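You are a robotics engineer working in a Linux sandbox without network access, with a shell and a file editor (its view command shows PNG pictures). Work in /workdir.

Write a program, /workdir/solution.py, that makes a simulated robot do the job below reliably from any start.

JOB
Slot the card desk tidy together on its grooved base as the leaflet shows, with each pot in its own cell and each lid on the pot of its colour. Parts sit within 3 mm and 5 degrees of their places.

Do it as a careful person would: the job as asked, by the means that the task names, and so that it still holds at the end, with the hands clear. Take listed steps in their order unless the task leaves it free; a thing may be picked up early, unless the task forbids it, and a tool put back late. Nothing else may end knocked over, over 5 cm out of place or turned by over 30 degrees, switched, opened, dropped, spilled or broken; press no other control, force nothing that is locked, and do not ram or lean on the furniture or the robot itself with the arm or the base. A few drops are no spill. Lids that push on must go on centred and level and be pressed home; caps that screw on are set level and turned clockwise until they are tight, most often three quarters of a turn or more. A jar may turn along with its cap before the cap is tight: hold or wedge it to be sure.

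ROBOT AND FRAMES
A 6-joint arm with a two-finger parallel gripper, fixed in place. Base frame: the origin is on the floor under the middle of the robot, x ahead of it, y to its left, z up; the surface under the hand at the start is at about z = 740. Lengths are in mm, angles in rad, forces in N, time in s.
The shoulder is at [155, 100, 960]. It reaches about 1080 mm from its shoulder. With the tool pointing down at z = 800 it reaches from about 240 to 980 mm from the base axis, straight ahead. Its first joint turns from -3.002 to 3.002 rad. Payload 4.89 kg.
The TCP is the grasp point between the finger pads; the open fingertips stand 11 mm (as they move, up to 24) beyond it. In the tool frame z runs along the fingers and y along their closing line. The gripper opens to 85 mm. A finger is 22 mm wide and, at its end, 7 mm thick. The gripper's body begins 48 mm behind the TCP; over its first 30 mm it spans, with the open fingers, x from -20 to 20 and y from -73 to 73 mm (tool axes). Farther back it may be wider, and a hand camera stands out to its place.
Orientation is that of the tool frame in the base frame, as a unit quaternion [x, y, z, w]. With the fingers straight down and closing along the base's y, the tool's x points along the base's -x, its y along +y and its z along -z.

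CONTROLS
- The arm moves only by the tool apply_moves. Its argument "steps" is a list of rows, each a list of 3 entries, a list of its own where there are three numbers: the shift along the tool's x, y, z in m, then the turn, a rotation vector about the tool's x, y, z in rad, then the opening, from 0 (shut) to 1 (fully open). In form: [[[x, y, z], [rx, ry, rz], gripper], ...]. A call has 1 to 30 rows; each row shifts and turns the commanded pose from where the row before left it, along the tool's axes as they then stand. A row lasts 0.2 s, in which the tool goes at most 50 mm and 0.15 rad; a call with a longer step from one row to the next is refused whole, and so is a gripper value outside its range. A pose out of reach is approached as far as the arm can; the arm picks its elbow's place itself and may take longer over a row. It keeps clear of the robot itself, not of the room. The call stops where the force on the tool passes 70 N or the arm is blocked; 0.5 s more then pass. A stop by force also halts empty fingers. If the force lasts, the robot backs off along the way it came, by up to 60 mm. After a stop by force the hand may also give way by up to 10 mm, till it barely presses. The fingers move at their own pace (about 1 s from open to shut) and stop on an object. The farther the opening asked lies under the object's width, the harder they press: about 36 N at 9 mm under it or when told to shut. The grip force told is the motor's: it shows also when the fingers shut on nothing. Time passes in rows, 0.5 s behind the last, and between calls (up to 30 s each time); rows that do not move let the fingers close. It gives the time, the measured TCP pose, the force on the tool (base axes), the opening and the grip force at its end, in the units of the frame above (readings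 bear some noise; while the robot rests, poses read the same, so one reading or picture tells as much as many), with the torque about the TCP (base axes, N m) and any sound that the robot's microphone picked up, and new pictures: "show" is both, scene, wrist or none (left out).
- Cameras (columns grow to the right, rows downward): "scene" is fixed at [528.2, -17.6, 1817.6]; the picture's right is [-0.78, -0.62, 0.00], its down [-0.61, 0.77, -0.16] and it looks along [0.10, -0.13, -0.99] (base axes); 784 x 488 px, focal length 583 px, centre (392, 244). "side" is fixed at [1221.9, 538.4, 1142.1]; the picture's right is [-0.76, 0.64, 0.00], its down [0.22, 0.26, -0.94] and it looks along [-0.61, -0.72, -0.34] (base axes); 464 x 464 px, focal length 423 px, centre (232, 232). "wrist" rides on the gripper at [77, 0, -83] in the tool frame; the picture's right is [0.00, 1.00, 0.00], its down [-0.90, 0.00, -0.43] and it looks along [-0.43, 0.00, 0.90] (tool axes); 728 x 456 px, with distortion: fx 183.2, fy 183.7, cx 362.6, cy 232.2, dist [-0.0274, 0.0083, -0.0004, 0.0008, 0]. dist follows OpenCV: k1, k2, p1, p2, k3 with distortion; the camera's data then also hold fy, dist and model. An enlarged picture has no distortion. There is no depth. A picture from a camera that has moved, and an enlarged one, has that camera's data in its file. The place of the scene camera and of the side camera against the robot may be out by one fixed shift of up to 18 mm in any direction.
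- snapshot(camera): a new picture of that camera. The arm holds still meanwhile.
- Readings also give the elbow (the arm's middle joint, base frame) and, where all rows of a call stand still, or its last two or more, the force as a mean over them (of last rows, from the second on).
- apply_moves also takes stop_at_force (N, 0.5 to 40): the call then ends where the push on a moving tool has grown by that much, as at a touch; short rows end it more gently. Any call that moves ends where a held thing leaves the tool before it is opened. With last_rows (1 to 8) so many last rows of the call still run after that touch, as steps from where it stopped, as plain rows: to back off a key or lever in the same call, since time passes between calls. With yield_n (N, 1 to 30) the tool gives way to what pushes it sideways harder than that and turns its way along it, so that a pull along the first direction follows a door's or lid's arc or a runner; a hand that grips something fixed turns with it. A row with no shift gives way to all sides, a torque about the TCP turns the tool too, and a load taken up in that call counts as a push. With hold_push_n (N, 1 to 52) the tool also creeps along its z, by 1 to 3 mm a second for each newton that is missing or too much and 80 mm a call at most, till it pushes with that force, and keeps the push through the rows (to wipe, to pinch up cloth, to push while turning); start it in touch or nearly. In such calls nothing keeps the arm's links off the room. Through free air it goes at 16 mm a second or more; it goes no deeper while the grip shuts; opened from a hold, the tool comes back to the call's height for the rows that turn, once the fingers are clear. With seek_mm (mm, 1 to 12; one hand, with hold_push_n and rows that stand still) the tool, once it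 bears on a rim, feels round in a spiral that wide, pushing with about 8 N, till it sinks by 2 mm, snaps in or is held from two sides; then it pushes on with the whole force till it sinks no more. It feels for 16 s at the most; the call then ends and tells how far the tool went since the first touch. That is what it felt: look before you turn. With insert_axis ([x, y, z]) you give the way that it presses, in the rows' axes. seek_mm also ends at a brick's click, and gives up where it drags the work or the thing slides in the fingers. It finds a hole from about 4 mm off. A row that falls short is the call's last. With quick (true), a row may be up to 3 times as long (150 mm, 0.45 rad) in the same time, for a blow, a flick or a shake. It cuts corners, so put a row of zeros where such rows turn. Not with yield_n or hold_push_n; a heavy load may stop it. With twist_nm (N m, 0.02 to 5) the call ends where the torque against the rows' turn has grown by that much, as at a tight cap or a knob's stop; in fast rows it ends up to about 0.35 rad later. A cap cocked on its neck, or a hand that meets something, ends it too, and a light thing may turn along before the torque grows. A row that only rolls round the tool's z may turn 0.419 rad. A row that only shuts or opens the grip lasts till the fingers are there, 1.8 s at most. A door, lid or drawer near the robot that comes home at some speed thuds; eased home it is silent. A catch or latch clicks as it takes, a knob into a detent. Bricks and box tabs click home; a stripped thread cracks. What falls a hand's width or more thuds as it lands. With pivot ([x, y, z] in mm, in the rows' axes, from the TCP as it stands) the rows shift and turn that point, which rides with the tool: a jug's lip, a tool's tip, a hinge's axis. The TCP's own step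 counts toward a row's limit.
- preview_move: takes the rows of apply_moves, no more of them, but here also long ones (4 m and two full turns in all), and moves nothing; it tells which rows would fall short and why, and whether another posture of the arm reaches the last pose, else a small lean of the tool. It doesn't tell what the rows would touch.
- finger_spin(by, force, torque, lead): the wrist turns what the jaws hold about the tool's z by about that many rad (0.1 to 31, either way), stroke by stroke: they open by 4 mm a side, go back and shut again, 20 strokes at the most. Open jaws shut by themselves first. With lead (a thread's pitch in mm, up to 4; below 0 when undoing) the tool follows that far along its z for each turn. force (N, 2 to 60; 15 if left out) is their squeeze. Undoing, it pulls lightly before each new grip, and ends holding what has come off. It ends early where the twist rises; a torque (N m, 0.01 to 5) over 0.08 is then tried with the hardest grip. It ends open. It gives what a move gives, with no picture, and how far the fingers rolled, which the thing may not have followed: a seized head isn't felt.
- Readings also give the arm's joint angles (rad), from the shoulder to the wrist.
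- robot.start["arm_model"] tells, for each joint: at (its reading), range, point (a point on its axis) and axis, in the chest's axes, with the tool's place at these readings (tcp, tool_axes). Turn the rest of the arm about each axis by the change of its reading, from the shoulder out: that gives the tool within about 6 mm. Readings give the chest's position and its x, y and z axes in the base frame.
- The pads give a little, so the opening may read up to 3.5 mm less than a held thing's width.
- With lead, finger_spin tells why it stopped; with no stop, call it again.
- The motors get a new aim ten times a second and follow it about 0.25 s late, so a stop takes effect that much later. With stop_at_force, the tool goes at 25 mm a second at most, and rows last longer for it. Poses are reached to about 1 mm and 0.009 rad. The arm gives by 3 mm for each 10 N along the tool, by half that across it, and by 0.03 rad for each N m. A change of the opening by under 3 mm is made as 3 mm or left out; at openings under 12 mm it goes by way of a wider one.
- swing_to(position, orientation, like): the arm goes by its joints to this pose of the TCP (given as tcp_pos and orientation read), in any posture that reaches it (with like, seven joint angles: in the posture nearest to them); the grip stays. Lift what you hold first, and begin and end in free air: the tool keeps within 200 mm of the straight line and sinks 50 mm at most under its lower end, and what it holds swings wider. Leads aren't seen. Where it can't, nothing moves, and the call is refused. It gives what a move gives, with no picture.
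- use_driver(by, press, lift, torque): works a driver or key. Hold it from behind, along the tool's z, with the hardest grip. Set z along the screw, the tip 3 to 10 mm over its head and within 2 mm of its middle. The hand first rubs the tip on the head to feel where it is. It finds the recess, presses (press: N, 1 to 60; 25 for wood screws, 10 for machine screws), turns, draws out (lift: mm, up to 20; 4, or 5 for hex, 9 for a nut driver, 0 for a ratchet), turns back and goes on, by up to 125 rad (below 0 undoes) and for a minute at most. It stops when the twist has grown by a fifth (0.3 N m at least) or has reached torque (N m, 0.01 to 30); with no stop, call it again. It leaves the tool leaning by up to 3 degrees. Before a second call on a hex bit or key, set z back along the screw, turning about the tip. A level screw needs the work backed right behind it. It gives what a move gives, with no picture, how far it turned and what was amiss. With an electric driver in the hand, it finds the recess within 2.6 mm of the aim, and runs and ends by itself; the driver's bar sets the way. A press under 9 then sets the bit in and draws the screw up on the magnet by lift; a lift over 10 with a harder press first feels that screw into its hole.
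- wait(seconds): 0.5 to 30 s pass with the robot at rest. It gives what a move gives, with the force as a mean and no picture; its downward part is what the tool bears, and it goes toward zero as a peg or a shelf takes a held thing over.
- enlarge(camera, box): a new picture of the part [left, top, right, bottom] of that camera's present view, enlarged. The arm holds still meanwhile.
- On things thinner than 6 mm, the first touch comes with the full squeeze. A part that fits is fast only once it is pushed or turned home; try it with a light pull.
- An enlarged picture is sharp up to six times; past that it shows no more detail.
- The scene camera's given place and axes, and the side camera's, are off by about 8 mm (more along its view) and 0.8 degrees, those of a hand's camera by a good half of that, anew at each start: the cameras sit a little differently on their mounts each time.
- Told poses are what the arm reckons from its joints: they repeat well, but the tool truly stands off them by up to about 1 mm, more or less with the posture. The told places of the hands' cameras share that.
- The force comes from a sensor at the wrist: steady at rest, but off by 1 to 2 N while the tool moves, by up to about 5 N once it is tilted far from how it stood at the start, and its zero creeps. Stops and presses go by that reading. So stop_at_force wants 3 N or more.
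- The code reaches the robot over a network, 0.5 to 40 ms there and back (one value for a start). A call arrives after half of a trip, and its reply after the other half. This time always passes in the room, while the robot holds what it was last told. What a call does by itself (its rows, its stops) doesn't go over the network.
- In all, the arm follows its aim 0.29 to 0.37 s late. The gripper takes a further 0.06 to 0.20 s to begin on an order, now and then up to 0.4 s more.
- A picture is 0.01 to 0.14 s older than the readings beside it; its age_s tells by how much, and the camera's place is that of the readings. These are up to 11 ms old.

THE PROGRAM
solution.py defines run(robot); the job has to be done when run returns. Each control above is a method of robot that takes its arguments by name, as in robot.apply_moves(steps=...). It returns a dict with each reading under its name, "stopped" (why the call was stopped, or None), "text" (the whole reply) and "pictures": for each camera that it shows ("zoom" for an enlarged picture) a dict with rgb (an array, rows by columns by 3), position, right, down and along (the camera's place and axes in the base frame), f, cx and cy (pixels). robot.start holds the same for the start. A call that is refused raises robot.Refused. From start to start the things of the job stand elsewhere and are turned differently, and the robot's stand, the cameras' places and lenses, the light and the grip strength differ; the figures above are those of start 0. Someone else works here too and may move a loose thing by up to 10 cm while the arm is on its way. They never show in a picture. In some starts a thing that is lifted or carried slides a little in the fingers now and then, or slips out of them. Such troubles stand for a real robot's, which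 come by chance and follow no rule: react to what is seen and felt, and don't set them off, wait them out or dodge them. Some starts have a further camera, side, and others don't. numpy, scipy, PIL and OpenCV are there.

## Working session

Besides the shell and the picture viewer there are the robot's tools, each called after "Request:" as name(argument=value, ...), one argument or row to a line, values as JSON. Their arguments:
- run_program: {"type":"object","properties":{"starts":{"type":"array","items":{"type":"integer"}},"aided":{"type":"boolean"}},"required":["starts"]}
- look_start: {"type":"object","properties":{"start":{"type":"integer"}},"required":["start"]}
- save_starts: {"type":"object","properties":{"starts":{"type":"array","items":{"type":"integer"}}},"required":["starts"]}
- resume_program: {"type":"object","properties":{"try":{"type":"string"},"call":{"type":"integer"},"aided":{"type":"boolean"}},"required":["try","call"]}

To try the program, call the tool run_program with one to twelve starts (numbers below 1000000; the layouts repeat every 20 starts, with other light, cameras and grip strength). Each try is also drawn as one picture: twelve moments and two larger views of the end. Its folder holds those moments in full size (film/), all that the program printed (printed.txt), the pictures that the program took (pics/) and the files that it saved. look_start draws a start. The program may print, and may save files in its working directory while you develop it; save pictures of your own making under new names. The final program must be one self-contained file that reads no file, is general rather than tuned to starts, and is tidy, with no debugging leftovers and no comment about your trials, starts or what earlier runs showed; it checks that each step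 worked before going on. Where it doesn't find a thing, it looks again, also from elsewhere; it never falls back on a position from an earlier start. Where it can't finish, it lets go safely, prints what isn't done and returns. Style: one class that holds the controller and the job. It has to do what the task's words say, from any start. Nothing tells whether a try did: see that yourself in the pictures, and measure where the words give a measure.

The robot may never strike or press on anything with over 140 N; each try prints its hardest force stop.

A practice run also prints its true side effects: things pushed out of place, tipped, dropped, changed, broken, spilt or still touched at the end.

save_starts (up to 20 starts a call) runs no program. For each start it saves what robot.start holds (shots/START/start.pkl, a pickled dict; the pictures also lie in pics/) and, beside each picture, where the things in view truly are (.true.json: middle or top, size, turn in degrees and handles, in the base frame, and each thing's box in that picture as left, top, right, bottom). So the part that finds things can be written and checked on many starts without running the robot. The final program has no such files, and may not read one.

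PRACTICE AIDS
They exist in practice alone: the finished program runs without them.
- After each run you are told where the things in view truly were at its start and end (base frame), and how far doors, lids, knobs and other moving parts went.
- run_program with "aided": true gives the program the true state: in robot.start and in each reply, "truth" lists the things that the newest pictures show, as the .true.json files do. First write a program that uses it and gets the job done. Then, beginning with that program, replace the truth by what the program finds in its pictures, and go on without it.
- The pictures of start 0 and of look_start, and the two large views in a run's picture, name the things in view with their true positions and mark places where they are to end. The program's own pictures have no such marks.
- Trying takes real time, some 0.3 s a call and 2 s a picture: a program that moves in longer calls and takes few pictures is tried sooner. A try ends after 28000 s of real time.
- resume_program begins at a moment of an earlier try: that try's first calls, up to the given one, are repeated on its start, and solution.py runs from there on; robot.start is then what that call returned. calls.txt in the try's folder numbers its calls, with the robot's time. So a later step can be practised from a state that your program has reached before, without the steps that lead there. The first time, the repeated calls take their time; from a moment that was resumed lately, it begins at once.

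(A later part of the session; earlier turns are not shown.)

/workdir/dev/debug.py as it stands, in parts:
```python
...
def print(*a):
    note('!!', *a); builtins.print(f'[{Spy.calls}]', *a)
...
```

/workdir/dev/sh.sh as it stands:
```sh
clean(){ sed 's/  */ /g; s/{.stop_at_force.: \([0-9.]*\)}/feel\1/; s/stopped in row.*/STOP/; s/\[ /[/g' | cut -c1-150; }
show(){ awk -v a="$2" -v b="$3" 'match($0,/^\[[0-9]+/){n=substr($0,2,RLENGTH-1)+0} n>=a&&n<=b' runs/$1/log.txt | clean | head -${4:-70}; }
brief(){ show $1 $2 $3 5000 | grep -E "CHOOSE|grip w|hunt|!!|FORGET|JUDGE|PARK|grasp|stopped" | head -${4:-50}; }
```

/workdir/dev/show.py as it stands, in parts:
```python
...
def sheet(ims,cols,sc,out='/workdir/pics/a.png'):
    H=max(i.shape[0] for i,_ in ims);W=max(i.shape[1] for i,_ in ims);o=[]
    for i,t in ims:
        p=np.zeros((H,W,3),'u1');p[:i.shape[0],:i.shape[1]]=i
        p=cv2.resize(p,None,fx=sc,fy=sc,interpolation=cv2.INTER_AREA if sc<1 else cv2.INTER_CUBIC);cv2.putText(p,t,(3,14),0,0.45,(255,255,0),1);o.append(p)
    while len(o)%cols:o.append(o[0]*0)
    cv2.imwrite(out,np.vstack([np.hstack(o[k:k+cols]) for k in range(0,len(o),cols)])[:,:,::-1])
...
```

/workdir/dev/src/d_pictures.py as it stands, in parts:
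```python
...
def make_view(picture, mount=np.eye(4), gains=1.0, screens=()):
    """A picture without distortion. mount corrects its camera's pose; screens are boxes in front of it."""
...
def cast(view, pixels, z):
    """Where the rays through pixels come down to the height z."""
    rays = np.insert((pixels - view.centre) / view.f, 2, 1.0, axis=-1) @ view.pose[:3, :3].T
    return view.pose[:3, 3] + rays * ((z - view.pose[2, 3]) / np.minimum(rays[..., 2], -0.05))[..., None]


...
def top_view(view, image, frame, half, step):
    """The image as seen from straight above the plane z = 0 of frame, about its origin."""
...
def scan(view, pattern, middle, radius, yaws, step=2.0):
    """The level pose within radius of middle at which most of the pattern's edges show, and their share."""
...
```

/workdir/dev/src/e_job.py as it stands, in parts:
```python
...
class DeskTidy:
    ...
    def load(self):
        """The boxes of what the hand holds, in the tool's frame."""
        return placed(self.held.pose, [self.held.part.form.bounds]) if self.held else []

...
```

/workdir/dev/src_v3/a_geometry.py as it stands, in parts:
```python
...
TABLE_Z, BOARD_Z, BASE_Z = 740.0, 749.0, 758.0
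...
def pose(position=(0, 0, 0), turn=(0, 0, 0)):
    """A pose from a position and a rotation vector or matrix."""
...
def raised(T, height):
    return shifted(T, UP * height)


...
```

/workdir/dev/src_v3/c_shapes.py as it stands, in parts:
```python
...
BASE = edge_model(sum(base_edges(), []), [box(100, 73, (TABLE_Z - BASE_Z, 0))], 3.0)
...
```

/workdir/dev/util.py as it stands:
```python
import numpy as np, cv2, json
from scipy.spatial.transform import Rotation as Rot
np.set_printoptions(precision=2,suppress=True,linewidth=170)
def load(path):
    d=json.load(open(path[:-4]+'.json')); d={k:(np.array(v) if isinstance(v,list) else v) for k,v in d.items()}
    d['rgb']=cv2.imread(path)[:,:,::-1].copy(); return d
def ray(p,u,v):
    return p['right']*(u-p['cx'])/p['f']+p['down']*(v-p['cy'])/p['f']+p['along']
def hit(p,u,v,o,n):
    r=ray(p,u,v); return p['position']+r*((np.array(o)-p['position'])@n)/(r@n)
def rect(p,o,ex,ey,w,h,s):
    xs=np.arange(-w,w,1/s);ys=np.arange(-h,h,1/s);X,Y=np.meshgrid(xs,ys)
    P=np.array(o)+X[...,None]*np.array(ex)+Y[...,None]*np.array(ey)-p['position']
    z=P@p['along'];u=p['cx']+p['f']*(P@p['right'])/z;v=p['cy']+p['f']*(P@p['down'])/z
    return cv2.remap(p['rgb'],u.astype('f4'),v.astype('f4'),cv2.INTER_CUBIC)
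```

```bash
cd /workdir; . dev/sh.sh; for s in 022_start19 021_start21 022_start18 022_start15 022_start20 022_start11; do echo $s; grep "JUDGE.*long" runs/$s/log.txt | clean | head -3; done
```

```text
022_start19
[71 t108 c16] JUDGE back long wall True [-0.91 0.36 0.03 -0.07 -0.03 -0.04] base [711.67 -162.85 -134.57]
[96 t149 c20] JUDGE middle long wall True [-0.31 -0.01 0.02 -0.22 -0.02 -0.03] base [711.22 -162.56 -134.57]
[123 t193 c24] JUDGE front long wall True [-0.63 0.76 0.03 -0.39 -0.03 -0.22] base [710.27 -161.69 -134.23]
021_start21
[68 t111 c17] JUDGE back long wall True [0.33 0.23 0.97 -0.4 -0.05 0.07] base [480.12 -495.02 175.24]
[92 t151 c21] JUDGE middle long wall True [-0.39 -0.28 0.04 -0.41 -0.01 0.13] base [479.49 -494.98 175.05]
[123 t199 c25] JUDGE front long wall True [0.29 0.16 0.06 -0.5 0.02 0.1 ] base [478.51 -493.6 175.04]
022_start18
[82 t150 c30] JUDGE back long wall True [0.19 -0.22 0.03 -0.56 -0. -0.14] base [714.11 -42.27 -134.4 ]
[105 t194 c34] JUDGE middle long wall True [-0.56 0.24 0.08 0.61 0.03 -0.07] base [712.97 -41.48 -134.53]
[129 t235 c38] JUDGE front long wall True [-0.59 0.96 0.08 1.02 0.04 -0.26] base [712.3 -41.8 -134.34]
022_start15
[60 t100 c15] JUDGE back long wall True [0.32 -0. 0.14 -0.41 -0.02 -0.11] base [671.56 -95.81 -135.97]
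[84 t140 c19] JUDGE middle long wall True [-0.51 -0.47 0.08 -0.39 0.02 -0.1 ] base [671.92 -95.44 -135.85]
[111 t188 c24] JUDGE front long wall True [-0.33 0.8 0.12 0.14 0.01 -0.21] base [671.25 -95.27 -135.64]
022_start20
[64 t104 c15] JUDGE back long wall True [0.46 -0. 0.86 0.27 -0.06 0.09] base [792.93 -121.06 -128.11]
[91 t147 c19] JUDGE middle long wall True [-0.28 0.22 -0.05 -0.48 0.01 0.03] base [792.53 -121.14 -128.05]
[114 t188 c23] JUDGE front long wall True [-0.6 0.44 -0.01 -0.46 0.03 -0.03] base [791.75 -120.77 -127.67]
022_start11
[72 t107 c15] JUDGE back long wall True [0.34 -0.38 -0.04 -0.95 -0.01 0.03] base [723.41 -59.71 -129.85]
[95 t147 c19] JUDGE middle long wall True [-0.56 1.03 -0.01 1.6 0. -0.1 ] base [722.91 -60.33 -129.88]
[118 t186 c24] JUDGE front long wall True [0.18 -0.06 -0.01 -1.81 0.01 -0.1 ] base [721.23 -60.05 -129.9 ]
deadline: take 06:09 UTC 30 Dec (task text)
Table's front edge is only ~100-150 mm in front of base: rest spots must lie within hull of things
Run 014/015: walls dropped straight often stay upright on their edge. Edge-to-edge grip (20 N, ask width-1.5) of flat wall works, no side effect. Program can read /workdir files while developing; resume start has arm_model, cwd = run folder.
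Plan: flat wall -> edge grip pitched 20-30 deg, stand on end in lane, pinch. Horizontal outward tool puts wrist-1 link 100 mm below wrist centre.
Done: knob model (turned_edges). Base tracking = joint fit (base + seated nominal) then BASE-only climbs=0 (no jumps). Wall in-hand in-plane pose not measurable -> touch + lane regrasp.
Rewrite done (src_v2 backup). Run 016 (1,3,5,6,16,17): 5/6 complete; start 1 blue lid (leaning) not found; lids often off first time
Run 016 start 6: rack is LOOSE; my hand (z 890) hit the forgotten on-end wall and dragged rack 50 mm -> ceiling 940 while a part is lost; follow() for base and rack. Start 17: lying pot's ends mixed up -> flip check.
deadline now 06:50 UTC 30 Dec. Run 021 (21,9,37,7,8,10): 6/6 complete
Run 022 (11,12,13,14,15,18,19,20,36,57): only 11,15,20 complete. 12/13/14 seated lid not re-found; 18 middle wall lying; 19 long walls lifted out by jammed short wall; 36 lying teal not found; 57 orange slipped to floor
```

```bash
cd /workdir; cp solution.py dev/solution_022.py; cat > solution.py <<'EOF'
def run(robot):
    print(robot.start["tcp_pos"], robot.start["force"], robot.start["ft_torque"], robot.start["finger_gap"])
    r = robot.apply_moves(steps=[[[0,0,0],[0,0,0],15/85]]*4)
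    print(r["tcp_pos"], r["force"], r["ft_torque"], r["finger_gap"], r.get("sound"))
    r = robot.apply_moves(steps=[[[0,0,-0.01],[0,0,0],15/85]]*5, show="wrist")
EOF
cat dev/resume.py; cat dev/build.py
```

```text
def restore(robot, run, start):
    now = robot.start
    robot.start = pickle.load(open(f'/workdir/shots/{start}/start.pkl', 'rb'))
    s = Debug(Spy(robot)); s.read(now)
    d = pickle.load(open(f'/workdir/runs/{run}_start{start}/log.pkl', 'rb'))
    s.mounts, s.gains, s.base, s.rack, s.leaflet = (d[k] for k in ('mounts', 'gains', 'base', 'rack', 'leaflet'))
    return s
import sys,re,glob
text=''
for f in sorted(glob.glob('/workdir/dev/src/[a-z]_*.py')):
    s=open(f).read()
    s=re.sub(r'\Afrom [a-z]_\w+ import \*\n','',s)
    text+=s
if len(sys.argv)>1:
    for name in sys.argv[1:]: text+='\n\n'+open(f'/workdir/dev/{name}.py').read()
open('/workdir/solution.py','w').write(text)
print(len(text.splitlines()),'lines')
```

Request:
resume_program(
  try="022_start19",
  call=175,
)

```text
start 19: the program ran to its end; ended at 295 s after 2 calls; force stops 0; side effects: none; picture: runs/023_start19/film.png
truly, at the start (base frame, mm): grooved base middle [712.0, -161.0, 749.0], turned -134.0 degrees; long card wall middle [923.0, -32.0, 775.0], turned -134.0 degrees; long card wall middle [948.0, -56.0, 775.0], turned -134.0 degrees; long card wall middle [972.0, -80.0, 775.0], turned -134.0 degrees; short card wall middle [825.0, 62.0, 770.0], turned -134.0 degrees; short card wall middle [850.0, 38.0, 770.0], turned -134.0 degrees; short card wall middle [874.0, 15.0, 770.0], turned -134.0 degrees; short card wall middle [899.0, -9.0, 770.0], turned -134.0 degrees; teal card pot middle [443.0, -639.0, 786.0], turned -161.0 degrees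; orange card pot middle [646.0, -423.0, 788.0], turned 29.0 degrees; blue card pot middle [539.0, -370.0, 778.0], turned -134.0 degrees; blue card lid middle [519.0, -137.0, 753.0], turned -7.0 degrees; red card pot middle [342.0, -341.0, 769.0], turned 68.0 degrees; red card lid middle [862.0, -251.0, 753.0], turned 135.0 degrees; yellow card pot middle [291.0, -481.0, 769.0], turned 168.0 degrees; yellow card lid middle [448.0, -458.0, 762.0], turned -136.0 degrees
truly, at the end (base frame, mm): grooved base middle [710.0, -162.0, 749.0], turned -134.0 degrees; long card wall middle [745.0, -197.0, 774.0], turned -134.0 degrees; long card wall middle [710.0, -162.0, 774.0], turned -134.0 degrees; long card wall middle [674.0, -127.0, 774.0], turned -134.0 degrees; short card wall middle [762.0, -108.0, 779.0], turned 135.0 degrees; short card wall middle [727.0, -144.0, 779.0], turned 135.0 degrees; short card wall middle [692.0, -180.0, 779.0], turned 136.0 degrees; short card wall middle [899.0, -9.0, 770.0], turned -134.0 degrees; teal card pot middle [443.0, -639.0, 786.0], turned -161.0 degrees; orange card pot middle [646.0, -423.0, 788.0], turned 29.0 degrees; blue card pot middle [539.0, -370.0, 778.0], turned -134.0 degrees; blue card lid middle [519.0, -137.0, 753.0], turned -7.0 degrees; red card pot middle [342.0, -341.0, 769.0], turned 68.0 degrees; red card lid middle [862.0, -251.0, 753.0], turned 135.0 degrees; yellow card pot middle [291.0, -481.0, 769.0], turned 168.0 degrees; yellow card lid middle [448.0, -458.0, 762.0], turned -136.0 degrees
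[675.2, -162.2, 814.0] [0.3, -0.1, 1.5] [-0.05, -0.06, 0.02] 2.7
[675.0, -162.1, 813.7] [0.5, -0.7, -0.1] [0.11, 0.04, 0.01] 14.7 None
```

Request:
resume_program(
  try="022_start18",
  call=158,
)

```text
start 18: the program ran to its end; ended at 288 s after 2 calls; force stops 0; side effects: none; picture: runs/024_start18/film.png
truly, at the start (base frame, mm): grooved base middle [711.0, -43.0, 749.0], turned -135.0 degrees; long card wall middle [926.0, 112.0, 775.0], turned -144.0 degrees; long card wall middle [946.0, 84.0, 775.0], turned -144.0 degrees; long card wall middle [966.0, 57.0, 775.0], turned -144.0 degrees; short card wall middle [846.0, 221.0, 770.0], turned -144.0 degrees; short card wall middle [866.0, 194.0, 770.0], turned -144.0 degrees; short card wall middle [886.0, 166.0, 770.0], turned -144.0 degrees; short card wall middle [906.0, 139.0, 770.0], turned -144.0 degrees; teal card pot middle [438.0, -76.0, 786.0], turned 159.0 degrees; orange card pot middle [823.0, -177.0, 779.0], turned -46.0 degrees; blue card pot middle [544.0, -229.0, 778.0], turned -135.0 degrees; blue card lid middle [557.0, -317.0, 762.0], turned 143.0 degrees; red card pot middle [487.0, -368.0, 778.0], turned -152.0 degrees; red card lid middle [666.0, -246.0, 762.0], turned 177.0 degrees; yellow card pot middle [661.0, 106.0, 769.0], turned 178.0 degrees; yellow card lid middle [631.0, -167.0, 762.0], turned 113.0 degrees
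truly, at the end (base frame, mm): grooved base middle [713.0, -41.0, 749.0], turned -135.0 degrees; long card wall middle [749.0, -76.0, 774.0], turned 45.0 degrees; long card wall middle [713.0, -41.0, 774.0], turned -135.0 degrees; long card wall middle [677.0, -5.0, 774.0], turned -135.0 degrees; short card wall middle [766.0, 13.0, 779.0], turned -45.0 degrees; short card wall middle [866.0, 194.0, 770.0], turned -144.0 degrees; short card wall middle [886.0, 166.0, 770.0], turned -144.0 degrees; short card wall middle [905.0, 140.0, 770.0], turned -143.0 degrees; teal card pot middle [438.0, -76.0, 786.0], turned 159.0 degrees; orange card pot middle [823.0, -177.0, 779.0], turned -46.0 degrees; blue card pot middle [544.0, -229.0, 778.0], turned -135.0 degrees; blue card lid middle [557.0, -317.0, 762.0], turned 143.0 degrees; red card pot middle [487.0, -368.0, 778.0], turned -152.0 degrees; red card lid middle [666.0, -246.0, 762.0], turned 177.0 degrees; yellow card pot middle [661.0, 106.0, 769.0], turned 178.0 degrees; yellow card lid middle [631.0, -167.0, 762.0], turned 113.0 degrees
[781.3, -7.6, 833.1] [0.0, -0.4, 0.6] [0.06, -0.01, 0.0] 2.8
[781.3, -7.6, 833.1] [0.0, -0.3, -0.5] [0.04, 0.0, 0.0] 14.8 None
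```

Request:
resume_program(
  try="022_start18",
  call=178,
)

```text
start 18: the program ran to its end; ended at 319 s after 2 calls; force stops 0; side effects: none; picture: runs/025_start18/film.png
truly, at the start (base frame, mm): grooved base middle [711.0, -43.0, 749.0], turned -135.0 degrees; long card wall middle [926.0, 112.0, 775.0], turned -144.0 degrees; long card wall middle [946.0, 84.0, 775.0], turned -144.0 degrees; long card wall middle [966.0, 57.0, 775.0], turned -144.0 degrees; short card wall middle [846.0, 221.0, 770.0], turned -144.0 degrees; short card wall middle [866.0, 194.0, 770.0], turned -144.0 degrees; short card wall middle [886.0, 166.0, 770.0], turned -144.0 degrees; short card wall middle [906.0, 139.0, 770.0], turned -144.0 degrees; teal card pot middle [438.0, -76.0, 786.0], turned 159.0 degrees; orange card pot middle [823.0, -177.0, 779.0], turned -46.0 degrees; blue card pot middle [544.0, -229.0, 778.0], turned -135.0 degrees; blue card lid middle [557.0, -317.0, 762.0], turned 143.0 degrees; red card pot middle [487.0, -368.0, 778.0], turned -152.0 degrees; red card lid middle [666.0, -246.0, 762.0], turned 177.0 degrees; yellow card pot middle [661.0, 106.0, 769.0], turned 178.0 degrees; yellow card lid middle [631.0, -167.0, 762.0], turned 113.0 degrees
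truly, at the end (base frame, mm): grooved base middle [712.0, -41.0, 749.0], turned -134.0 degrees; long card wall middle [752.0, -78.0, 784.0], turned 46.0 degrees; long card wall middle [713.0, -40.0, 774.0], turned -134.0 degrees; long card wall middle [677.0, -5.0, 774.0], turned -134.0 degrees; short card wall middle [769.0, 10.0, 799.0], turned -44.0 degrees; short card wall middle [866.0, 194.0, 770.0], turned -144.0 degrees; short card wall middle [886.0, 166.0, 770.0], turned -144.0 degrees; short card wall middle [905.0, 140.0, 770.0], turned -143.0 degrees; teal card pot middle [438.0, -76.0, 786.0], turned 159.0 degrees; orange card pot middle [823.0, -177.0, 779.0], turned -46.0 degrees; blue card pot middle [544.0, -229.0, 778.0], turned -135.0 degrees; blue card lid middle [557.0, -317.0, 762.0], turned 143.0 degrees; red card pot middle [487.0, -368.0, 778.0], turned -152.0 degrees; red card lid middle [666.0, -246.0, 762.0], turned 177.0 degrees; yellow card pot middle [661.0, 106.0, 769.0], turned 178.0 degrees; yellow card lid middle [631.0, -167.0, 762.0], turned 113.0 degrees
[786.5, -7.9, 831.8] [0.3, 0.1, -0.7] [-0.01, 0.04, 0.01] 2.8
[785.5, -7.5, 832.5] [0.0, 0.1, -0.4] [-0.02, 0.03, -0.01] 14.8 None
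```

```bash
cd /workdir; . dev/sh.sh; for d in runs/021_* runs/022_start{11,12,13,14,15,20}; do echo "== $d"; grep -B2 -A1 -E "JUDGE .* lid|!! .* lid: it is not seen" $d/log.txt | grep -E "measure pic \[[0-9]+\]|lid" | grep -v CHOOSE | clean | cut -c1-110 | sed 's/ base .*//' | head -12; done 2>&1 | head -120
```

```text
== runs/021_start10
 fit#174 measure pic [387] sup 0.83/130 [-0.89 -0.34 0.25 0.11 -0.17 0.49]
 fit#175 measure pic [387] sup 0.90/130 [-0.12 -0.3 1.56 0.35 -0.82 0.4 ]
[387 t660 c51] JUDGE green lid True [-0.42 0.6 0.32 0.11 -0.17 -0.23]
 fit#183 measure pic [416] sup 0.78/126 [-1.26 0.13 0.16 -0.13 0.04 0.16]
 fit#184 measure pic [416] sup 0.91/130 [-0.56 -0. 1.53 -0.92 0.07 0.16]
[416 t708 c53] JUDGE yellow lid True [0.07 -0.16 1.57 0.09 0.92 -0.15]
 fit#192 measure pic [440] sup 0.96/112 [-0.94 -0.28 0.17 0.01 0.04 -0.04]
 fit#193 measure pic [440] sup 0.89/130 [-0.47 -0.28 1.23 0. -0.64 -0.09]
[440 t746 c55] JUDGE red lid True [0.36 0.8 0.24 0.04 -0.01 0.06]
 fit#201 measure pic [467] sup 0.81/130 [-0.1 -0.93 0.29 0.01 -0.21 0.34]
 fit#202 measure pic [467] sup 0.86/130 [0.7 -0.93 1.78 0.01 -1.17 0.34]
[467 t793 c56] JUDGE blue lid True [1.07 -0.52 0.36 0.01 -0.21 0.15]
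== runs/021_start21
 fit#186 measure pic [375] sup 0.86/130 [0. 1.1 0.26 0.11 -0.12 0.3 ]
 fit#187 measure pic [375] sup 0.85/131 [0.71 1.18 1.53 0.42 -0.98 0.25]
[375 t653 c53] JUDGE green lid True [-0.19 0.04 0.29 0.11 -0.12 -0.2 ]
 fit#195 measure pic [405] sup 0.94/119 [-0.7 -0.39 0.16 0.36 -0.17 -0.04]
 fit#196 measure pic [405] sup 0.96/131 [0.05 -0.32 1.57 0.09 -1.33 0.11]
[405 t703 c55] JUDGE yellow lid True [-0.08 -1.79 0.19 0.17 0.36 -0.14]
 fit#204 measure pic [437] sup 0.90/91 [1.49 0.39 -0.06 0.07 -0.48 0.36]
 fit#205 measure pic [437] sup 0.92/93 [5.14 1.54 7.06 2.51 -1.79 -0.28]
[437 t756 c57] JUDGE red lid True [-1.37 -0.04 -0.03 0.48 0.07 0.36]
 fit#213 measure pic [465] sup 0.97/133 [0.23 -0.16 0.37 0.16 0.15 -0.02]
 fit#214 measure pic [465] sup 0.97/136 [0.48 -0.53 2. -0.63 -0.36 0.02]
[465 t801 c59] JUDGE blue lid True [-0.18 -0.93 0.4 -0.15 0.16 -0.02]
== runs/021_start37
 fit#318 measure pic [479] sup 0.81/126 [-0.02 -0.48 0.28 0.1 0.01 0.03]
 fit#319 measure pic [479] sup 0.85/130 [0.6 -0.4 1.39 0.58 -1.05 -0.02]
[479 t888 c130] JUDGE green lid True [-0.29 0.58 0.25 0.1 0.01 -0.21]
 fit#327 measure pic [506] sup 0.74/118 [-1.21 -0.23 0.27 -0.06 0.17 0.38]
 fit#328 measure pic [506] sup 0.83/129 [0.48 -0.53 3.76 -1.35 -0.37 0.11]
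[506 t929 c132] JUDGE yellow lid True [-1.37 1.93 0.24 0.17 0.06 0.29]
 fit#336 measure pic [533] sup 0.89/86 [-0.4 0.62 0.05 -0.11 -0.04 -0.7 ]
 fit#337 measure pic [533] sup 0.91/90 [-0.31 0.58 0.32 -0.36 -1.54 -0.69]
[533 t976 c134] JUDGE red lid True [-1.32 0.63 0.02 0.04 -0.11 -0.7 ]
 fit#345 measure pic [561] sup 0.92/126 [0.58 -0.26 0.34 -0.06 0.16 0.06]
 fit#346 measure pic [561] sup 0.87/130 [1.54 -0.35 2.26 -0.44 -1.09 0.1 ]
[561 t1026 c136] JUDGE blue lid True [0.39 0.76 0.32 -0.06 0.16 -0.54]
== runs/021_start7
 fit#173 measure pic [369] sup 0.87/130 [-0.03 0.15 0.15 0.13 -0.28 0.54]
 fit#174 measure pic [369] sup 0.90/130 [0.49 0.2 1. 0.44 -1.1 0.49]
[369 t638 c52] JUDGE green lid True [-0.71 0.3 0.17 0.13 -0.28 0.65]
 fit#182 measure pic [396] sup 0.81/126 [0.95 -0.77 0.16 -0.11 0.27 -0.15]
 fit#183 measure pic [396] sup 0.88/126 [1.18 -0.67 0.73 1.15 0.29 -0.35]
[396 t682 c54] JUDGE yellow lid True [-0.48 -1.02 0.18 0.27 0.11 0.02]
 fit#191 measure pic [426] sup 0.86/128 [-0.99 0.11 0.19 -0.06 -0.14 0.03]
 fit#192 measure pic [426] sup 0.88/130 [-0.5 0.09 1.18 -0.16 -0.91 0.06]
[426 t725 c55] JUDGE red lid True [-0.21 1.24 0.21 -0.14 0.06 0.32]
 fit#200 measure pic [457] sup 0.90/126 [0.75 0.76 0.24 -0.06 -0.05 -0.18]
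 fit#201 measure pic [457] sup 0.87/129 [1.51 0.71 1.8 -0.2 -1.22 -0.14]
[457 t773 c57] JUDGE blue lid True [1.11 1.3 0.26 -0.06 -0.05 -0.38]
== runs/021_start8
 fit#173 measure pic [353] sup 0.83/129 [-0.77 0.29 0.25 -0.13 -0.13 1.05]
 fit#174 measure pic [353] sup 0.86/132 [-0.15 0.22 1.41 -0.11 -1.05 1.07]
[353 t603 c54] JUDGE green lid True [0.34 -0.14 0.21 -0.13 -0.13 0.9 ]
 fit#182 measure pic [377] sup 0.81/129 [-0.23 0.39 0.21 -0.01 -0.11 -0.64]
 fit#183 measure pic [377] sup 0.86/129 [0.18 0.44 0.94 1.09 -0.65 -0.86]
[377 t644 c55] JUDGE yellow lid True [1.27 0.22 0.17 -0.11 0.01 -0.39]
 fit#191 measure pic [411] sup 0.87/93 [-1.36 0.38 0.05 -0.19 -0.32 0.23]
 fit#192 measure pic [411] sup 0.99/92 [0.85 0.84 4.2 1.14 -1.18 -0.22]
[411 t697 c57] JUDGE red lid True [-0.46 -1.61 0.01 0.32 -0.19 0.23]
 fit#200 measure pic [442] sup 0.82/129 [0.87 1.14 0.25 -0.15 -0.22 -0.25]
 fit#201 measure pic [442] sup 0.89/131 [1.91 0.99 1.95 -0.57 -1.17 -0.25]
[442 t750 c60] JUDGE blue lid True [1.29 0.66 0.21 -0.15 -0.22 -0.73]
== runs/021_start9
 fit#200 measure pic [369] sup 0.99/128 [-0.06 -0.51 0.09 -0.09 -0.06 -0.18]
 fit#201 measure pic [369] sup 0.99/128 [-0.04 -0.78 0.72 -0.76 -0.19 -0.23]
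[369 t649 c63] JUDGE green lid True [-0.38 1.24 0.07 0.06 -0.09 -0.18]
 fit#229 measure pic [414] sup 0.91/115 [-0.35 0.69 0.21 0.05 0.2 0. ]
 fit#230 measure pic [414] sup 0.89/126 [-0.09 0.72 0.66 0.2 0.18 0.04]
[414 t728 c73] JUDGE yellow lid True [-1.08 0.42 0.19 0.2 -0.05 -0.16]
 fit#238 measure pic [438] sup 0.81/126 [-0. -0.01 0.15 0.02 -0.17 -0.26]
 fit#239 measure pic [438] sup 0.92/130 [0.73 0.02 1.5 0.18 -0.91 -0.4 ]
[438 t762 c74] JUDGE red lid True [-0.46 -0.15 0.13 -0.17 -0.02 -0.35]
 fit#247 measure pic [466] sup 0.81/127 [-0.11 -0.65 0.28 -0.05 -0.11 -0.76]
 fit#248 measure pic [466] sup 0.86/130 [0.7 -0.55 1.74 0.21 -1.27 -0.79]
[466 t806 c76] JUDGE blue lid True [-1.35 -0.18 0.26 -0.05 -0.11 -0.74]
== runs/022_start11
 fit#190 measure pic [376] sup 0.76/128 [-0.03 0.33 0.19 0.14 -0.06 0.29]
 fit#191 measure pic [376] sup 0.88/132 [0.88 0.38 2.14 0.26 -1.58 0.21]
[376 t631 c61] JUDGE green lid True [-1.17 0.53 0.17 -0.14 0.06 0.08]
 fit#199 measure pic [405] sup 0.80/128 [-0.18 -0.35 0.25 0.01 0.17 0.32]
 fit#200 measure pic [405] sup 0.85/127 [0.14 -0.35 0.98 0.13 0.16 0.28]
[405 t672 c63] JUDGE yellow lid True [-0.32 0.89 0.23 0.17 -0.01 0.42]
 fit#208 measure pic [433] sup 0.92/90 [0.15 0.08 -0.01 -0.16 -0.28 -0.01]
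 fit#209 measure pic [433] sup 0.96/90 [2.63 0.68 4.99 1.8 -1.59 -0.52]
[433 t720 c65] JUDGE red lid True [-0.58 1.27 -0.02 0.28 -0.16 -0.01]
 fit#217 measure pic [459] sup 0.87/129 [0.68 0.2 0.24 -0.11 -0.22 0.05]
 fit#218 measure pic [459] sup 0.85/129 [1.53 0.03 1.83 -0.55 -1.29 0.08]
[459 t767 c67] JUDGE blue lid True [0.31 1.35 0.23 -0.11 -0.22 -0.3 ]
== runs/022_start12
 fit#216 measure pic [407] sup 0.84/131 [1.35 0.09 0.15 0. -0.19 0.54]
 fit#217 measure pic [407] sup 0.90/128 [1.59 -1.41 8.56 -3.05 9.34 1.19]
[407 t690 c69] JUDGE green lid True [1.77 0.72 0.17 0. -0.19 0.3 ]
 fit#225 measure pic [437] sup 0.71/131 [0.49 -0.44 0.14 0.03 -0.05 -0.06]
 fit#226 measure pic [437] sup 0.82/130 [1.32 -0.53 1.84 0.08 -1.07 -0.09]
[437 t737 c70] JUDGE yellow lid True [-0.36 -0.12 0.16 -0.05 -0.03 -0.35]
 fit#234 measure pic [465] sup 0.81/90 [-0.41 0.19 0.15 0.17 -0.1 0.05]
 fit#235 measure pic [465] sup 0.96/90 [1.86 -0. 4.75 -1.23 -1.52 0.61]
[465 t784 c72] JUDGE red lid False [-0.62 1.34 4.74 1.52 -1.23 0.61]
!! red lid: it is not seen in its place
== runs/022_start13
 fit#172 measure pic [343] sup 0.83/130 [0.44 -1.14 0.27 -0.02 -0.14 0.23]
 fit#173 measure pic [343] sup 1.00/130 [1.83 -1.33 2.98 -0.42 -1.38 0.24]
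[343 t602 c53] JUDGE green lid False [2.17 -1.65 2.94 -0.42 -1.37 0.03]
!! green lid: it is not seen in its place
== runs/022_start14
 fit#176 measure pic [349] sup 0.70/136 [0.72 0.86 0.27 -0.14 0.06 -0.16]
 fit#177 measure pic [349] sup 0.83/147 [0.63 3.67 2.81 0.99 0.13 0.11]
[349 t583 c46] JUDGE green lid False [-4.81 0.29 3.33 -0.14 0.99 0.46]
!! green lid: it is not seen in its place
== runs/022_start15
 fit#170 measure pic [350] sup 0.88/129 [-0.47 -0.26 0.24 -0.02 -0.02 -0.07]
 fit#171 measure pic [350] sup 0.95/126 [-1.14 -0.3 1.7 -0.06 3.52 -0.03]
[350 t609 c53] JUDGE green lid True [-1.78 -0.72 0.34 -0.02 -0.02 0.04]
 fit#179 measure pic [381] sup 0.96/128 [-0.39 0.18 0.08 0.14 -0.18 -0.85]
 fit#180 measure pic [381] sup 0.93/124 [-0.14 0.23 0.48 0.5 -0.88 -1.03]
[381 t663 c55] JUDGE yellow lid True [-0.63 -0.03 0.18 0.18 0.14 -1.12]
 fit#188 measure pic [412] sup 0.95/91 [-0.4 0.39 -0. -0.15 -0.17 -0.39]
```

```bash
cd /workdir; . dev/sh.sh; show 022_start13 343 380 400 | grep -E "hunt|!!|FORGET" | head; show 022_start12 465 500 400 | grep -E "hunt|!!|FORGET" | head -5; cd dev; cat t_hunt.py | head -40; python3 show.py 22_12 3 0.6 216 225 234 p407 p437 p465
```

```text
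!! green lid: it is not seen in its place
[345 t604 c54] FORGET green lid [575.24 -112.06 825.76] 
 hunt#177 pics [348, 350, 352, 357] green lid merit 0.36 sup 0.90/532 at [576.32 -111.15 823.52] up [-0.01 -0. 1. ]
 hunt#194 pics [361, 363, 365, 370] green lid merit 0.36 sup 0.46/634 at [901.51 -184.59 805.8 ] up [0.41 -0.91 0.01]
 hunt#211 pics [392, 394, 396, 398] green lid merit 0.36 sup 0.56/549 at [700.16 -412.76 786.56] up [-0.01 1. -0.03]
!! green lid: it is not in sight
 hunt#228 pics [406, 408, 410, 412] green lid merit 0.36 sup 0.89/598 at [576.17 -111.16 823.19] up [0. -0. 1.]
 hunt#253 pics [416, 418, 420, 423] green lid merit 0.40 sup 0.57/125 at [914.08 -183.37 807.88] up [-0.34 -0.86 0.39]
 hunt#260 pics [449, 451, 453, 455] green lid merit 0.31 sup 0.79/120 at [576.87 -113.87 826.38] up [-0. 0.01 1. ]
!! green lid: it is not in sight
!! red lid: it is not seen in its place
[467 t786 c73] FORGET red lid [803.71 -68.59 827.47] 
 hunt#239 pics [470, 474, 478, 480] red lid merit 0.34 sup 0.85/526 at [801.99 -67.06 823.49] up [0.01 -0. 1. ]
 hunt#269 pics [484, 486, 488, 490] red lid merit 0.38 sup 0.44/607 at [1243.78 49.61 748.67] up [0.26 -0.41 -0.87]
 hunt#275 pics [492, 494, 496, 500] red lid merit 0.31 sup 0.39/444 at [1221.31 44.52 764.33] up [-0.1 -0.75 -0.66]
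import sys,time;sys.path.insert(0,'dev')
from show import *
import d_pictures
R=Run(14);d=R.d
walls={k:d['rack']@flat(0,y,0) for k,y in enumerate(LANES)}
cases=[((54,56,58),0,(436,-347),(429,-354,767)),((89,91,93),4,(949,130),(954,120,775)),((107,109,111),1,(880,205),(849,191,770)),((125,127,129),5,(746,-8),(766,-43,760))]
ims=[]
for ns,lane,mid,true in cases:
    vs=[R.view(n) for n in ns];form=RACKED[lane];del walls[lane]
    twins=[b for k,T in walls.items() for b in placed(T,[RACKED[k].bounds])];others=placed(d['base'],BASE.boxes)+placed(d['rack'],RACK.boxes)
    t=time.time();f=hunt(vs,form,'grey',np.array([*mid,760.]),twins,others)
    print(f'{f.merit:.2f} {f.support:.2f}',apply(f.pose,form.bounds[0][:3,3])-true,f.pose[:3,2],round(time.time()-t,1))
    walls[lane]=f.pose
    for v in vs:
        im=image(v);u=unexplained(v,'grey',twins)>0;m=colour_mask(v,'grey')>0;im[m]=im[m]*.6+(0,0,100);im[u]=im[u]*.6+(100,0,0)
        ims.append((draw(im,v,form.model,f.pose,twins+others),str(v.n)))
sheet(ims,3,0.6)
```

View /workdir/pics/a.png

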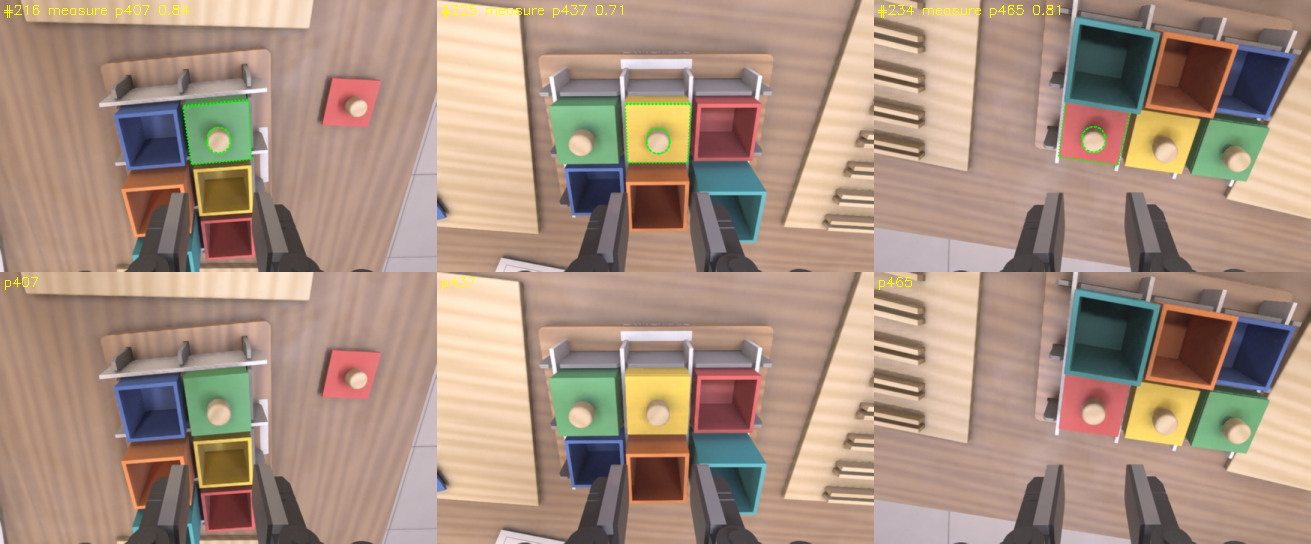

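```bash
cd /workdir; . dev/sh.sh; for d in runs/01[6-9]_* runs/02[0-2]_*; do [ -f $d/log.txt ] && awk -v d=$d '/FORGET/{f=$0} /slipped/{print d, f; want=1} want&&/CHOOSE/{print "      ->", $0; want=0}' $d/log.txt | sed 's/runs.//; s/\[[0-9]* t[0-9]* c[0-9]*\]//' | clean; done | head -60; echo; grep -n -B12 -A6 "fingers met something" runs/022_start11/log.txt | cut -d- -f2- | clean | head -30
```

```text
016_start1 FORGET front long wall [721.72 -595.13 883.88] STOP
 -> CHOOSE front long wall at [718.62 -595.92 774.49] up [0. 0. 1.] yaw 0
016_start6 FORGET back long wall [821.11 -152.83 817.86] STOP
 -> CHOOSE back long wall at [821.15 -152.65 778.83] up [0.05 0. 1. ] yaw 50
016_start6 FORGET front long wall [1037.41 -16.3 883.77] STOP
 -> CHOOSE front long wall at [1017.1 0.78 763.81] up [-0. -1. -0.] yaw 49
016_start6 FORGET front long wall [1017.1 0.32 934.62] STOP
 -> CHOOSE front long wall at [1009.13 -7.83 763.77] up [-0. -1. -0.01] yaw 48
016_start6 FORGET front long wall [749.65 -81.82 905.06] STOP
 -> CHOOSE front long wall at [750.15 -82.2 779. ] up [0.06 -0.01 1. ] yaw 49
016_start6 FORGET short wall 4 [877.49 -42.58 879.43] STOP
 -> CHOOSE short wall 4 at [927.38 27.1 776.98] up [0.11 -0.02 0.99] yaw 26
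016_start6 FORGET teal pot [649.72 -345.3 903.54] STOP
 -> CHOOSE teal pot at [614.41 -374.07 794.83] up [-0. -0. 1.] yaw 76
021_start9 FORGET short wall 3 [737.69 -461.7 874.46] STOP
 -> CHOOSE short wall 3 at [735.4 -461.77 770.1 ] up [0. 0.01 1. ] yaw 1
021_start9 FORGET yellow lid [181.96 -448.75 884.04] STOP
 -> CHOOSE yellow lid at [150.34 -432.11 761.89] up [-0. 0. 1.] yaw 149
022_start12 FORGET short wall 4 [965.49 62.82 879.35] STOP
 -> CHOOSE short wall 4 at [961.97 60.31 770.3 ] up [-0. -0.01 1. ] yaw 44
022_start12 FORGET orange pot [534.47 -138.7 894.92] STOP
 -> CHOOSE orange pot at [524.48 -132.03 779.37] up [0. -0. 1.] yaw 152
022_start18 FORGET back long wall [927.45 109.4 885.52] STOP
 -> CHOOSE back long wall at [913.82 123.48 778.48] up [0. -0.75 0.66] yaw 36
022_start19 FORGET green pot [407.92 -253.77 889.32] STOP
022_start57 FORGET orange pot [483.52 -177.9 900.74] STOP

 fit#89 track pic [194] sup 0.69/508 [-0.76 1.55 0.02 -0. 0. 0.04]
 fit#90 track pic [194] sup 0.87/245 [0.46 -1.32 -0. -0. -0. -0.03]
 fit#91 measure pic [194] sup 1.00/94 [0.11 0.8 0.03 0.53 0.01 -0.28]
 fit#92 measure pic [194] sup 0.97/143 [0.25 1.4 0.43 1.45 0.05 -0.26]
[194 t324 c35] JUDGE short wall 4 True [0.9 0.09 0.01 -0.53 -0.01 -0.22] base [721.78 -60.14 -130.06]
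[194 t324 c35] CHOOSE blue pot at [540.32 -228.51 777.56] up [0. -0. 1.] yaw 46
[194 t324 c36] grip w 3.0 [21. -0. 69.43] z [0. -0. -1.] x [0. 1. 0.] tilt 0
 fit#93 measure pic [197] sup 0.93/221 [-0.26 0.1 0.01 -0.36 0. 0.08]
 fit#94 measure pic [197] sup 0.93/221 [-0.27 0.07 0.51 -0.21 0.13 0.09]
 fit#95 flip pic [197] sup 0.92/168 [-0.02 0.1 0.2 0.04 0.01 0. ]
[199 t333 c37] stopped STOP
[199 t333 c37] grasp [-0.48 0.27 -6.86 -0.13 0.04 0.01] gap 14.7 0.1 F [0.2, -0.3, 1.0]
175:!! blue pot: the fingers met something
[201 t336 c37] FORGET blue pot [540.06 -228.54 778.01] 
 hunt#104 pics [204, 206, 208, 211] blue pot merit 0.96 sup 0.96/907 at [596.98 -201.08 778.24] up [0. 0. 1.]
 fit#112 search pic [204, 206, 208, 211] sup 0.95/907 [-0.01 0.01 0.22 0.04 -0.02 -0.02]
 fit#113 search pic [204, 206, 208, 211] sup 0.96/907 [-0.01 0. 0.01 0. 0.01 -0.02]
 fit#114 flip pic [204, 206, 208, 211] sup 0.95/667 [-0.01 -0.01 -0.03 -0.01 0.02 0.03]
[211 t355 c45] CHOOSE blue pot at [596.98 -201.08 778.22] up [0. 0. 1.] yaw 43
```

```bash
cd /workdir; . dev/sh.sh; grep -n "!!" runs/022_start20/log.txt; awk '/CHOOSE green lid/{p=1} p' runs/022_start20/log.txt | grep -v "in goal" | clean | head -48
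```

```text
299:!! green lid: it is no longer where it was
312:!! green lid: the fingers missed it
322:!! green lid: the fingers missed it
464:!! The desk tidy is complete.
[314 t545 c46] CHOOSE green lid at [715.07 20.32 754.19] up [0.01 -0. 1. ] yaw 7
[314 t545 c47] grip w 15.7 [-0. 0. 35.13] z [0. -0. -1.] x [0. 1. 0.] tilt 1
 fit#163 measure pic [317] sup 0.01/133 [-0.01 -1.04 0.03 -0.01 0.02 0.44]
 fit#164 measure pic [317] sup 0.11/123 [-13.9 -3.47 5.78 1.86 -1.91 -1.48]
!! green lid: it is no longer where it was
 fit#165 track pic [320] sup 0.87/587 [-0.21 1. 0.03 -0. -0. -0.22]
 fit#166 track pic [320] sup 0.87/587 [-0.21 1. 0.02 -0. -0. -0.22]
 fit#167 track pic [320] sup 0.84/287 [1.32 -0.45 0. -0. 0. -0.22]
[320 t555 c48] FORGET green lid [715.07 20.32 754.19] 
 hunt#180 pics [324, 326, 328, 330] green lid merit 0.66 sup 0.70/654 at [650.59 -24.56 743.06] up [0. 0.01 -1. ]
 fit#184 search pic [324, 326, 328, 330] sup 0.70/654 [0.01 0.03 -0.04 0.22 -0.06 0.06]
 fit#185 search pic [324, 326, 328, 330] sup 0.70/654 [0.01 0.03 -0.04 0.24 -0.06 0.06]
[330 t571 c54] CHOOSE green lid at [650.59 -24.54 743.1 ] up [0. 0. -1.] yaw 5
[330 t571 c86] grip w 45.0 [0. -0. -9.58] z [-0. 0. 1.] x [-0. -1. 0.] tilt 0
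 fit#186 measure pic [334] sup 0.62/134 [-0.05 -0.09 0.77 0.92 0.08 -0.05]
 fit#187 measure pic [334] sup 0.62/134 [-0.05 -0.08 0.78 0.95 0.09 -0.05]
[337 t617 c86] grasp [0.22 0.04 -0.34 -0.06 0.04 -0.09] gap 45.2 4.7 F [0.8, 0.4, 0.1]
!! green lid: the fingers missed it
[339 t620 c86] FORGET green lid [650.54 -24.25 742.33] 
 hunt#188 pics [342, 344, 346, 348] green lid merit 0.65 sup 0.69/654 at [650.91 -24.43 743.24] up [0. 0. -1.]
 fit#204 search pic [342, 344, 346, 348] sup 0.70/654 [0. 0.01 -0.07 0.09 0.04 -0.01]
 fit#205 search pic [342, 344, 346, 348] sup 0.70/654 [0. 0.01 -0.07 0.1 0.04 -0.01]
[348 t635 c93] CHOOSE green lid at [650.92 -24.42 743.32] up [0. 0. -1.] yaw 5
[348 t635 c126] grip w 45.0 [-0. 0. -9.58] z [0. -0. 1.] x [0. 1. 0.] tilt 0
 fit#206 measure pic [351] sup 0.61/134 [-0.11 0.13 1.06 -0.71 0.32 -0.13]
 fit#207 measure pic [351] sup 0.61/134 [-0.12 0.12 1.09 -0.7 0.36 -0.12]
[354 t675 c126] grasp [0.18 -0.26 -0.01 -0.18 -0.15 -0.42] gap 45.2 3.9 F [0.4, -0.1, 0.5]
!! green lid: the fingers missed it
[356 t678 c126] FORGET green lid [650.91 -24.71 742.25] 
 hunt#221 pics [359, 361, 363, 365] green lid merit 0.83 sup 0.89/563 at [651.19 -24.38 753.16] up [0. 0. 1.]
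 fit#224 search pic [359, 361, 363, 365] sup 0.86/578 [-0.01 0.03 0.38 0.02 -0.06 -0.09]
 fit#225 search pic [359, 361, 363, 365] sup 0.89/580 [-0.01 0.02 0.09 -0.07 -0.03 -0.09]
[365 t693 c132] CHOOSE green lid at [651.16 -24.39 753.13] up [0. 0. 1.] yaw 96
[365 t693 c133] grip w 15.7 [-0. -0. 35.13] z [0. 0. -1.] x [-0.71 0.71 0. ] tilt 0
 fit#226 measure pic [369] sup 0.72/152 [0.15 -0.09 0.08 -0.07 -0.11 0.05]
 fit#227 measure pic [369] sup 0.80/154 [-0.32 0.37 0.81 0.84 0.95 -0.01]
[372 t715 c133] grasp [0.23 -0.06 0.6 -0.13 -0.08 -0.18] gap 15.7 28.2 F [0.6, -0.3, 0.4]
 fit#228 check_hold pic [378] sup 0.62/136 [0.41 0.04 0.36 -0.04 0.33 0.1 ]
 fit#229 check_hold pic [378] sup 0.68/136 [0.56 -0.1 -0.27 -0.37 0.94 0.09]
[378 t727 c134] hold change (tool axes) [0.41 0.04 0.36 -0.04 0.33 0.1 ]
 fit#230 socket pic [378] sup 0.96/99 [-0.85 -0.17 0.02 -0.03 -0. 0.36]
 fit#231 track pic [399] sup 0.76/465 [-1.59 0.22 0.01 0. -0. 0.35]
 fit#232 track pic [399] sup 0.74/115 [0.61 -0.69 -0. 0. 0. 0.05]
 fit#233 measure pic [399] sup 0.89/150 [0.73 0.09 -0.12 0.14 -0.03 -0.26]
 fit#234 measure pic [399] sup 0.89/150 [-0.28 1.41 2.5 2.41 1.42 0.01]
[399 t751 c134] JUDGE green lid True [-1.34 0.4 -0.17 0.14 -0.03 0.1 ] base [791.73 -121.24 -127.78]
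[399 t751 c134] CHOOSE yellow lid at [469.4 -238.3 760.27] up [0.02 -0.28 0.96] yaw 73
[399 t751 c135] grip w 15.7 [0. 0. 35.13] z [0. -0. -1.] x [1. 0. 0.] tilt 16
```

```bash
cd /workdir; cat > dev/t_edge.py <<'EOF'
import sys,pickle,json;sys.path[:0]=['/workdir/dev/src','/workdir/dev']
from show import *
ims=[]
for s in range(0,20):
    st=pickle.load(open(f'/workdir/shots/{s}/start.pkl','rb'));v=make_view(st['pictures']['scene'])
    base=scan(v,BASE.marks,cast(v,v.centre,BASE_Z),600,np.radians(np.arange(0,360,3))).pose
    F=raised(base@pose((150,0,0)),-18)
    im=np.nan_to_num(top_view(v,v.image,F,160,4.0))[::-1][70:250]
    ims.append((np.clip(255*(im/255)**.8,0,255).astype('u1'),str(s)))
sheet(ims,4,1.0)
EOF
python3 dev/t_edge.py
```

```text
(no output)
```

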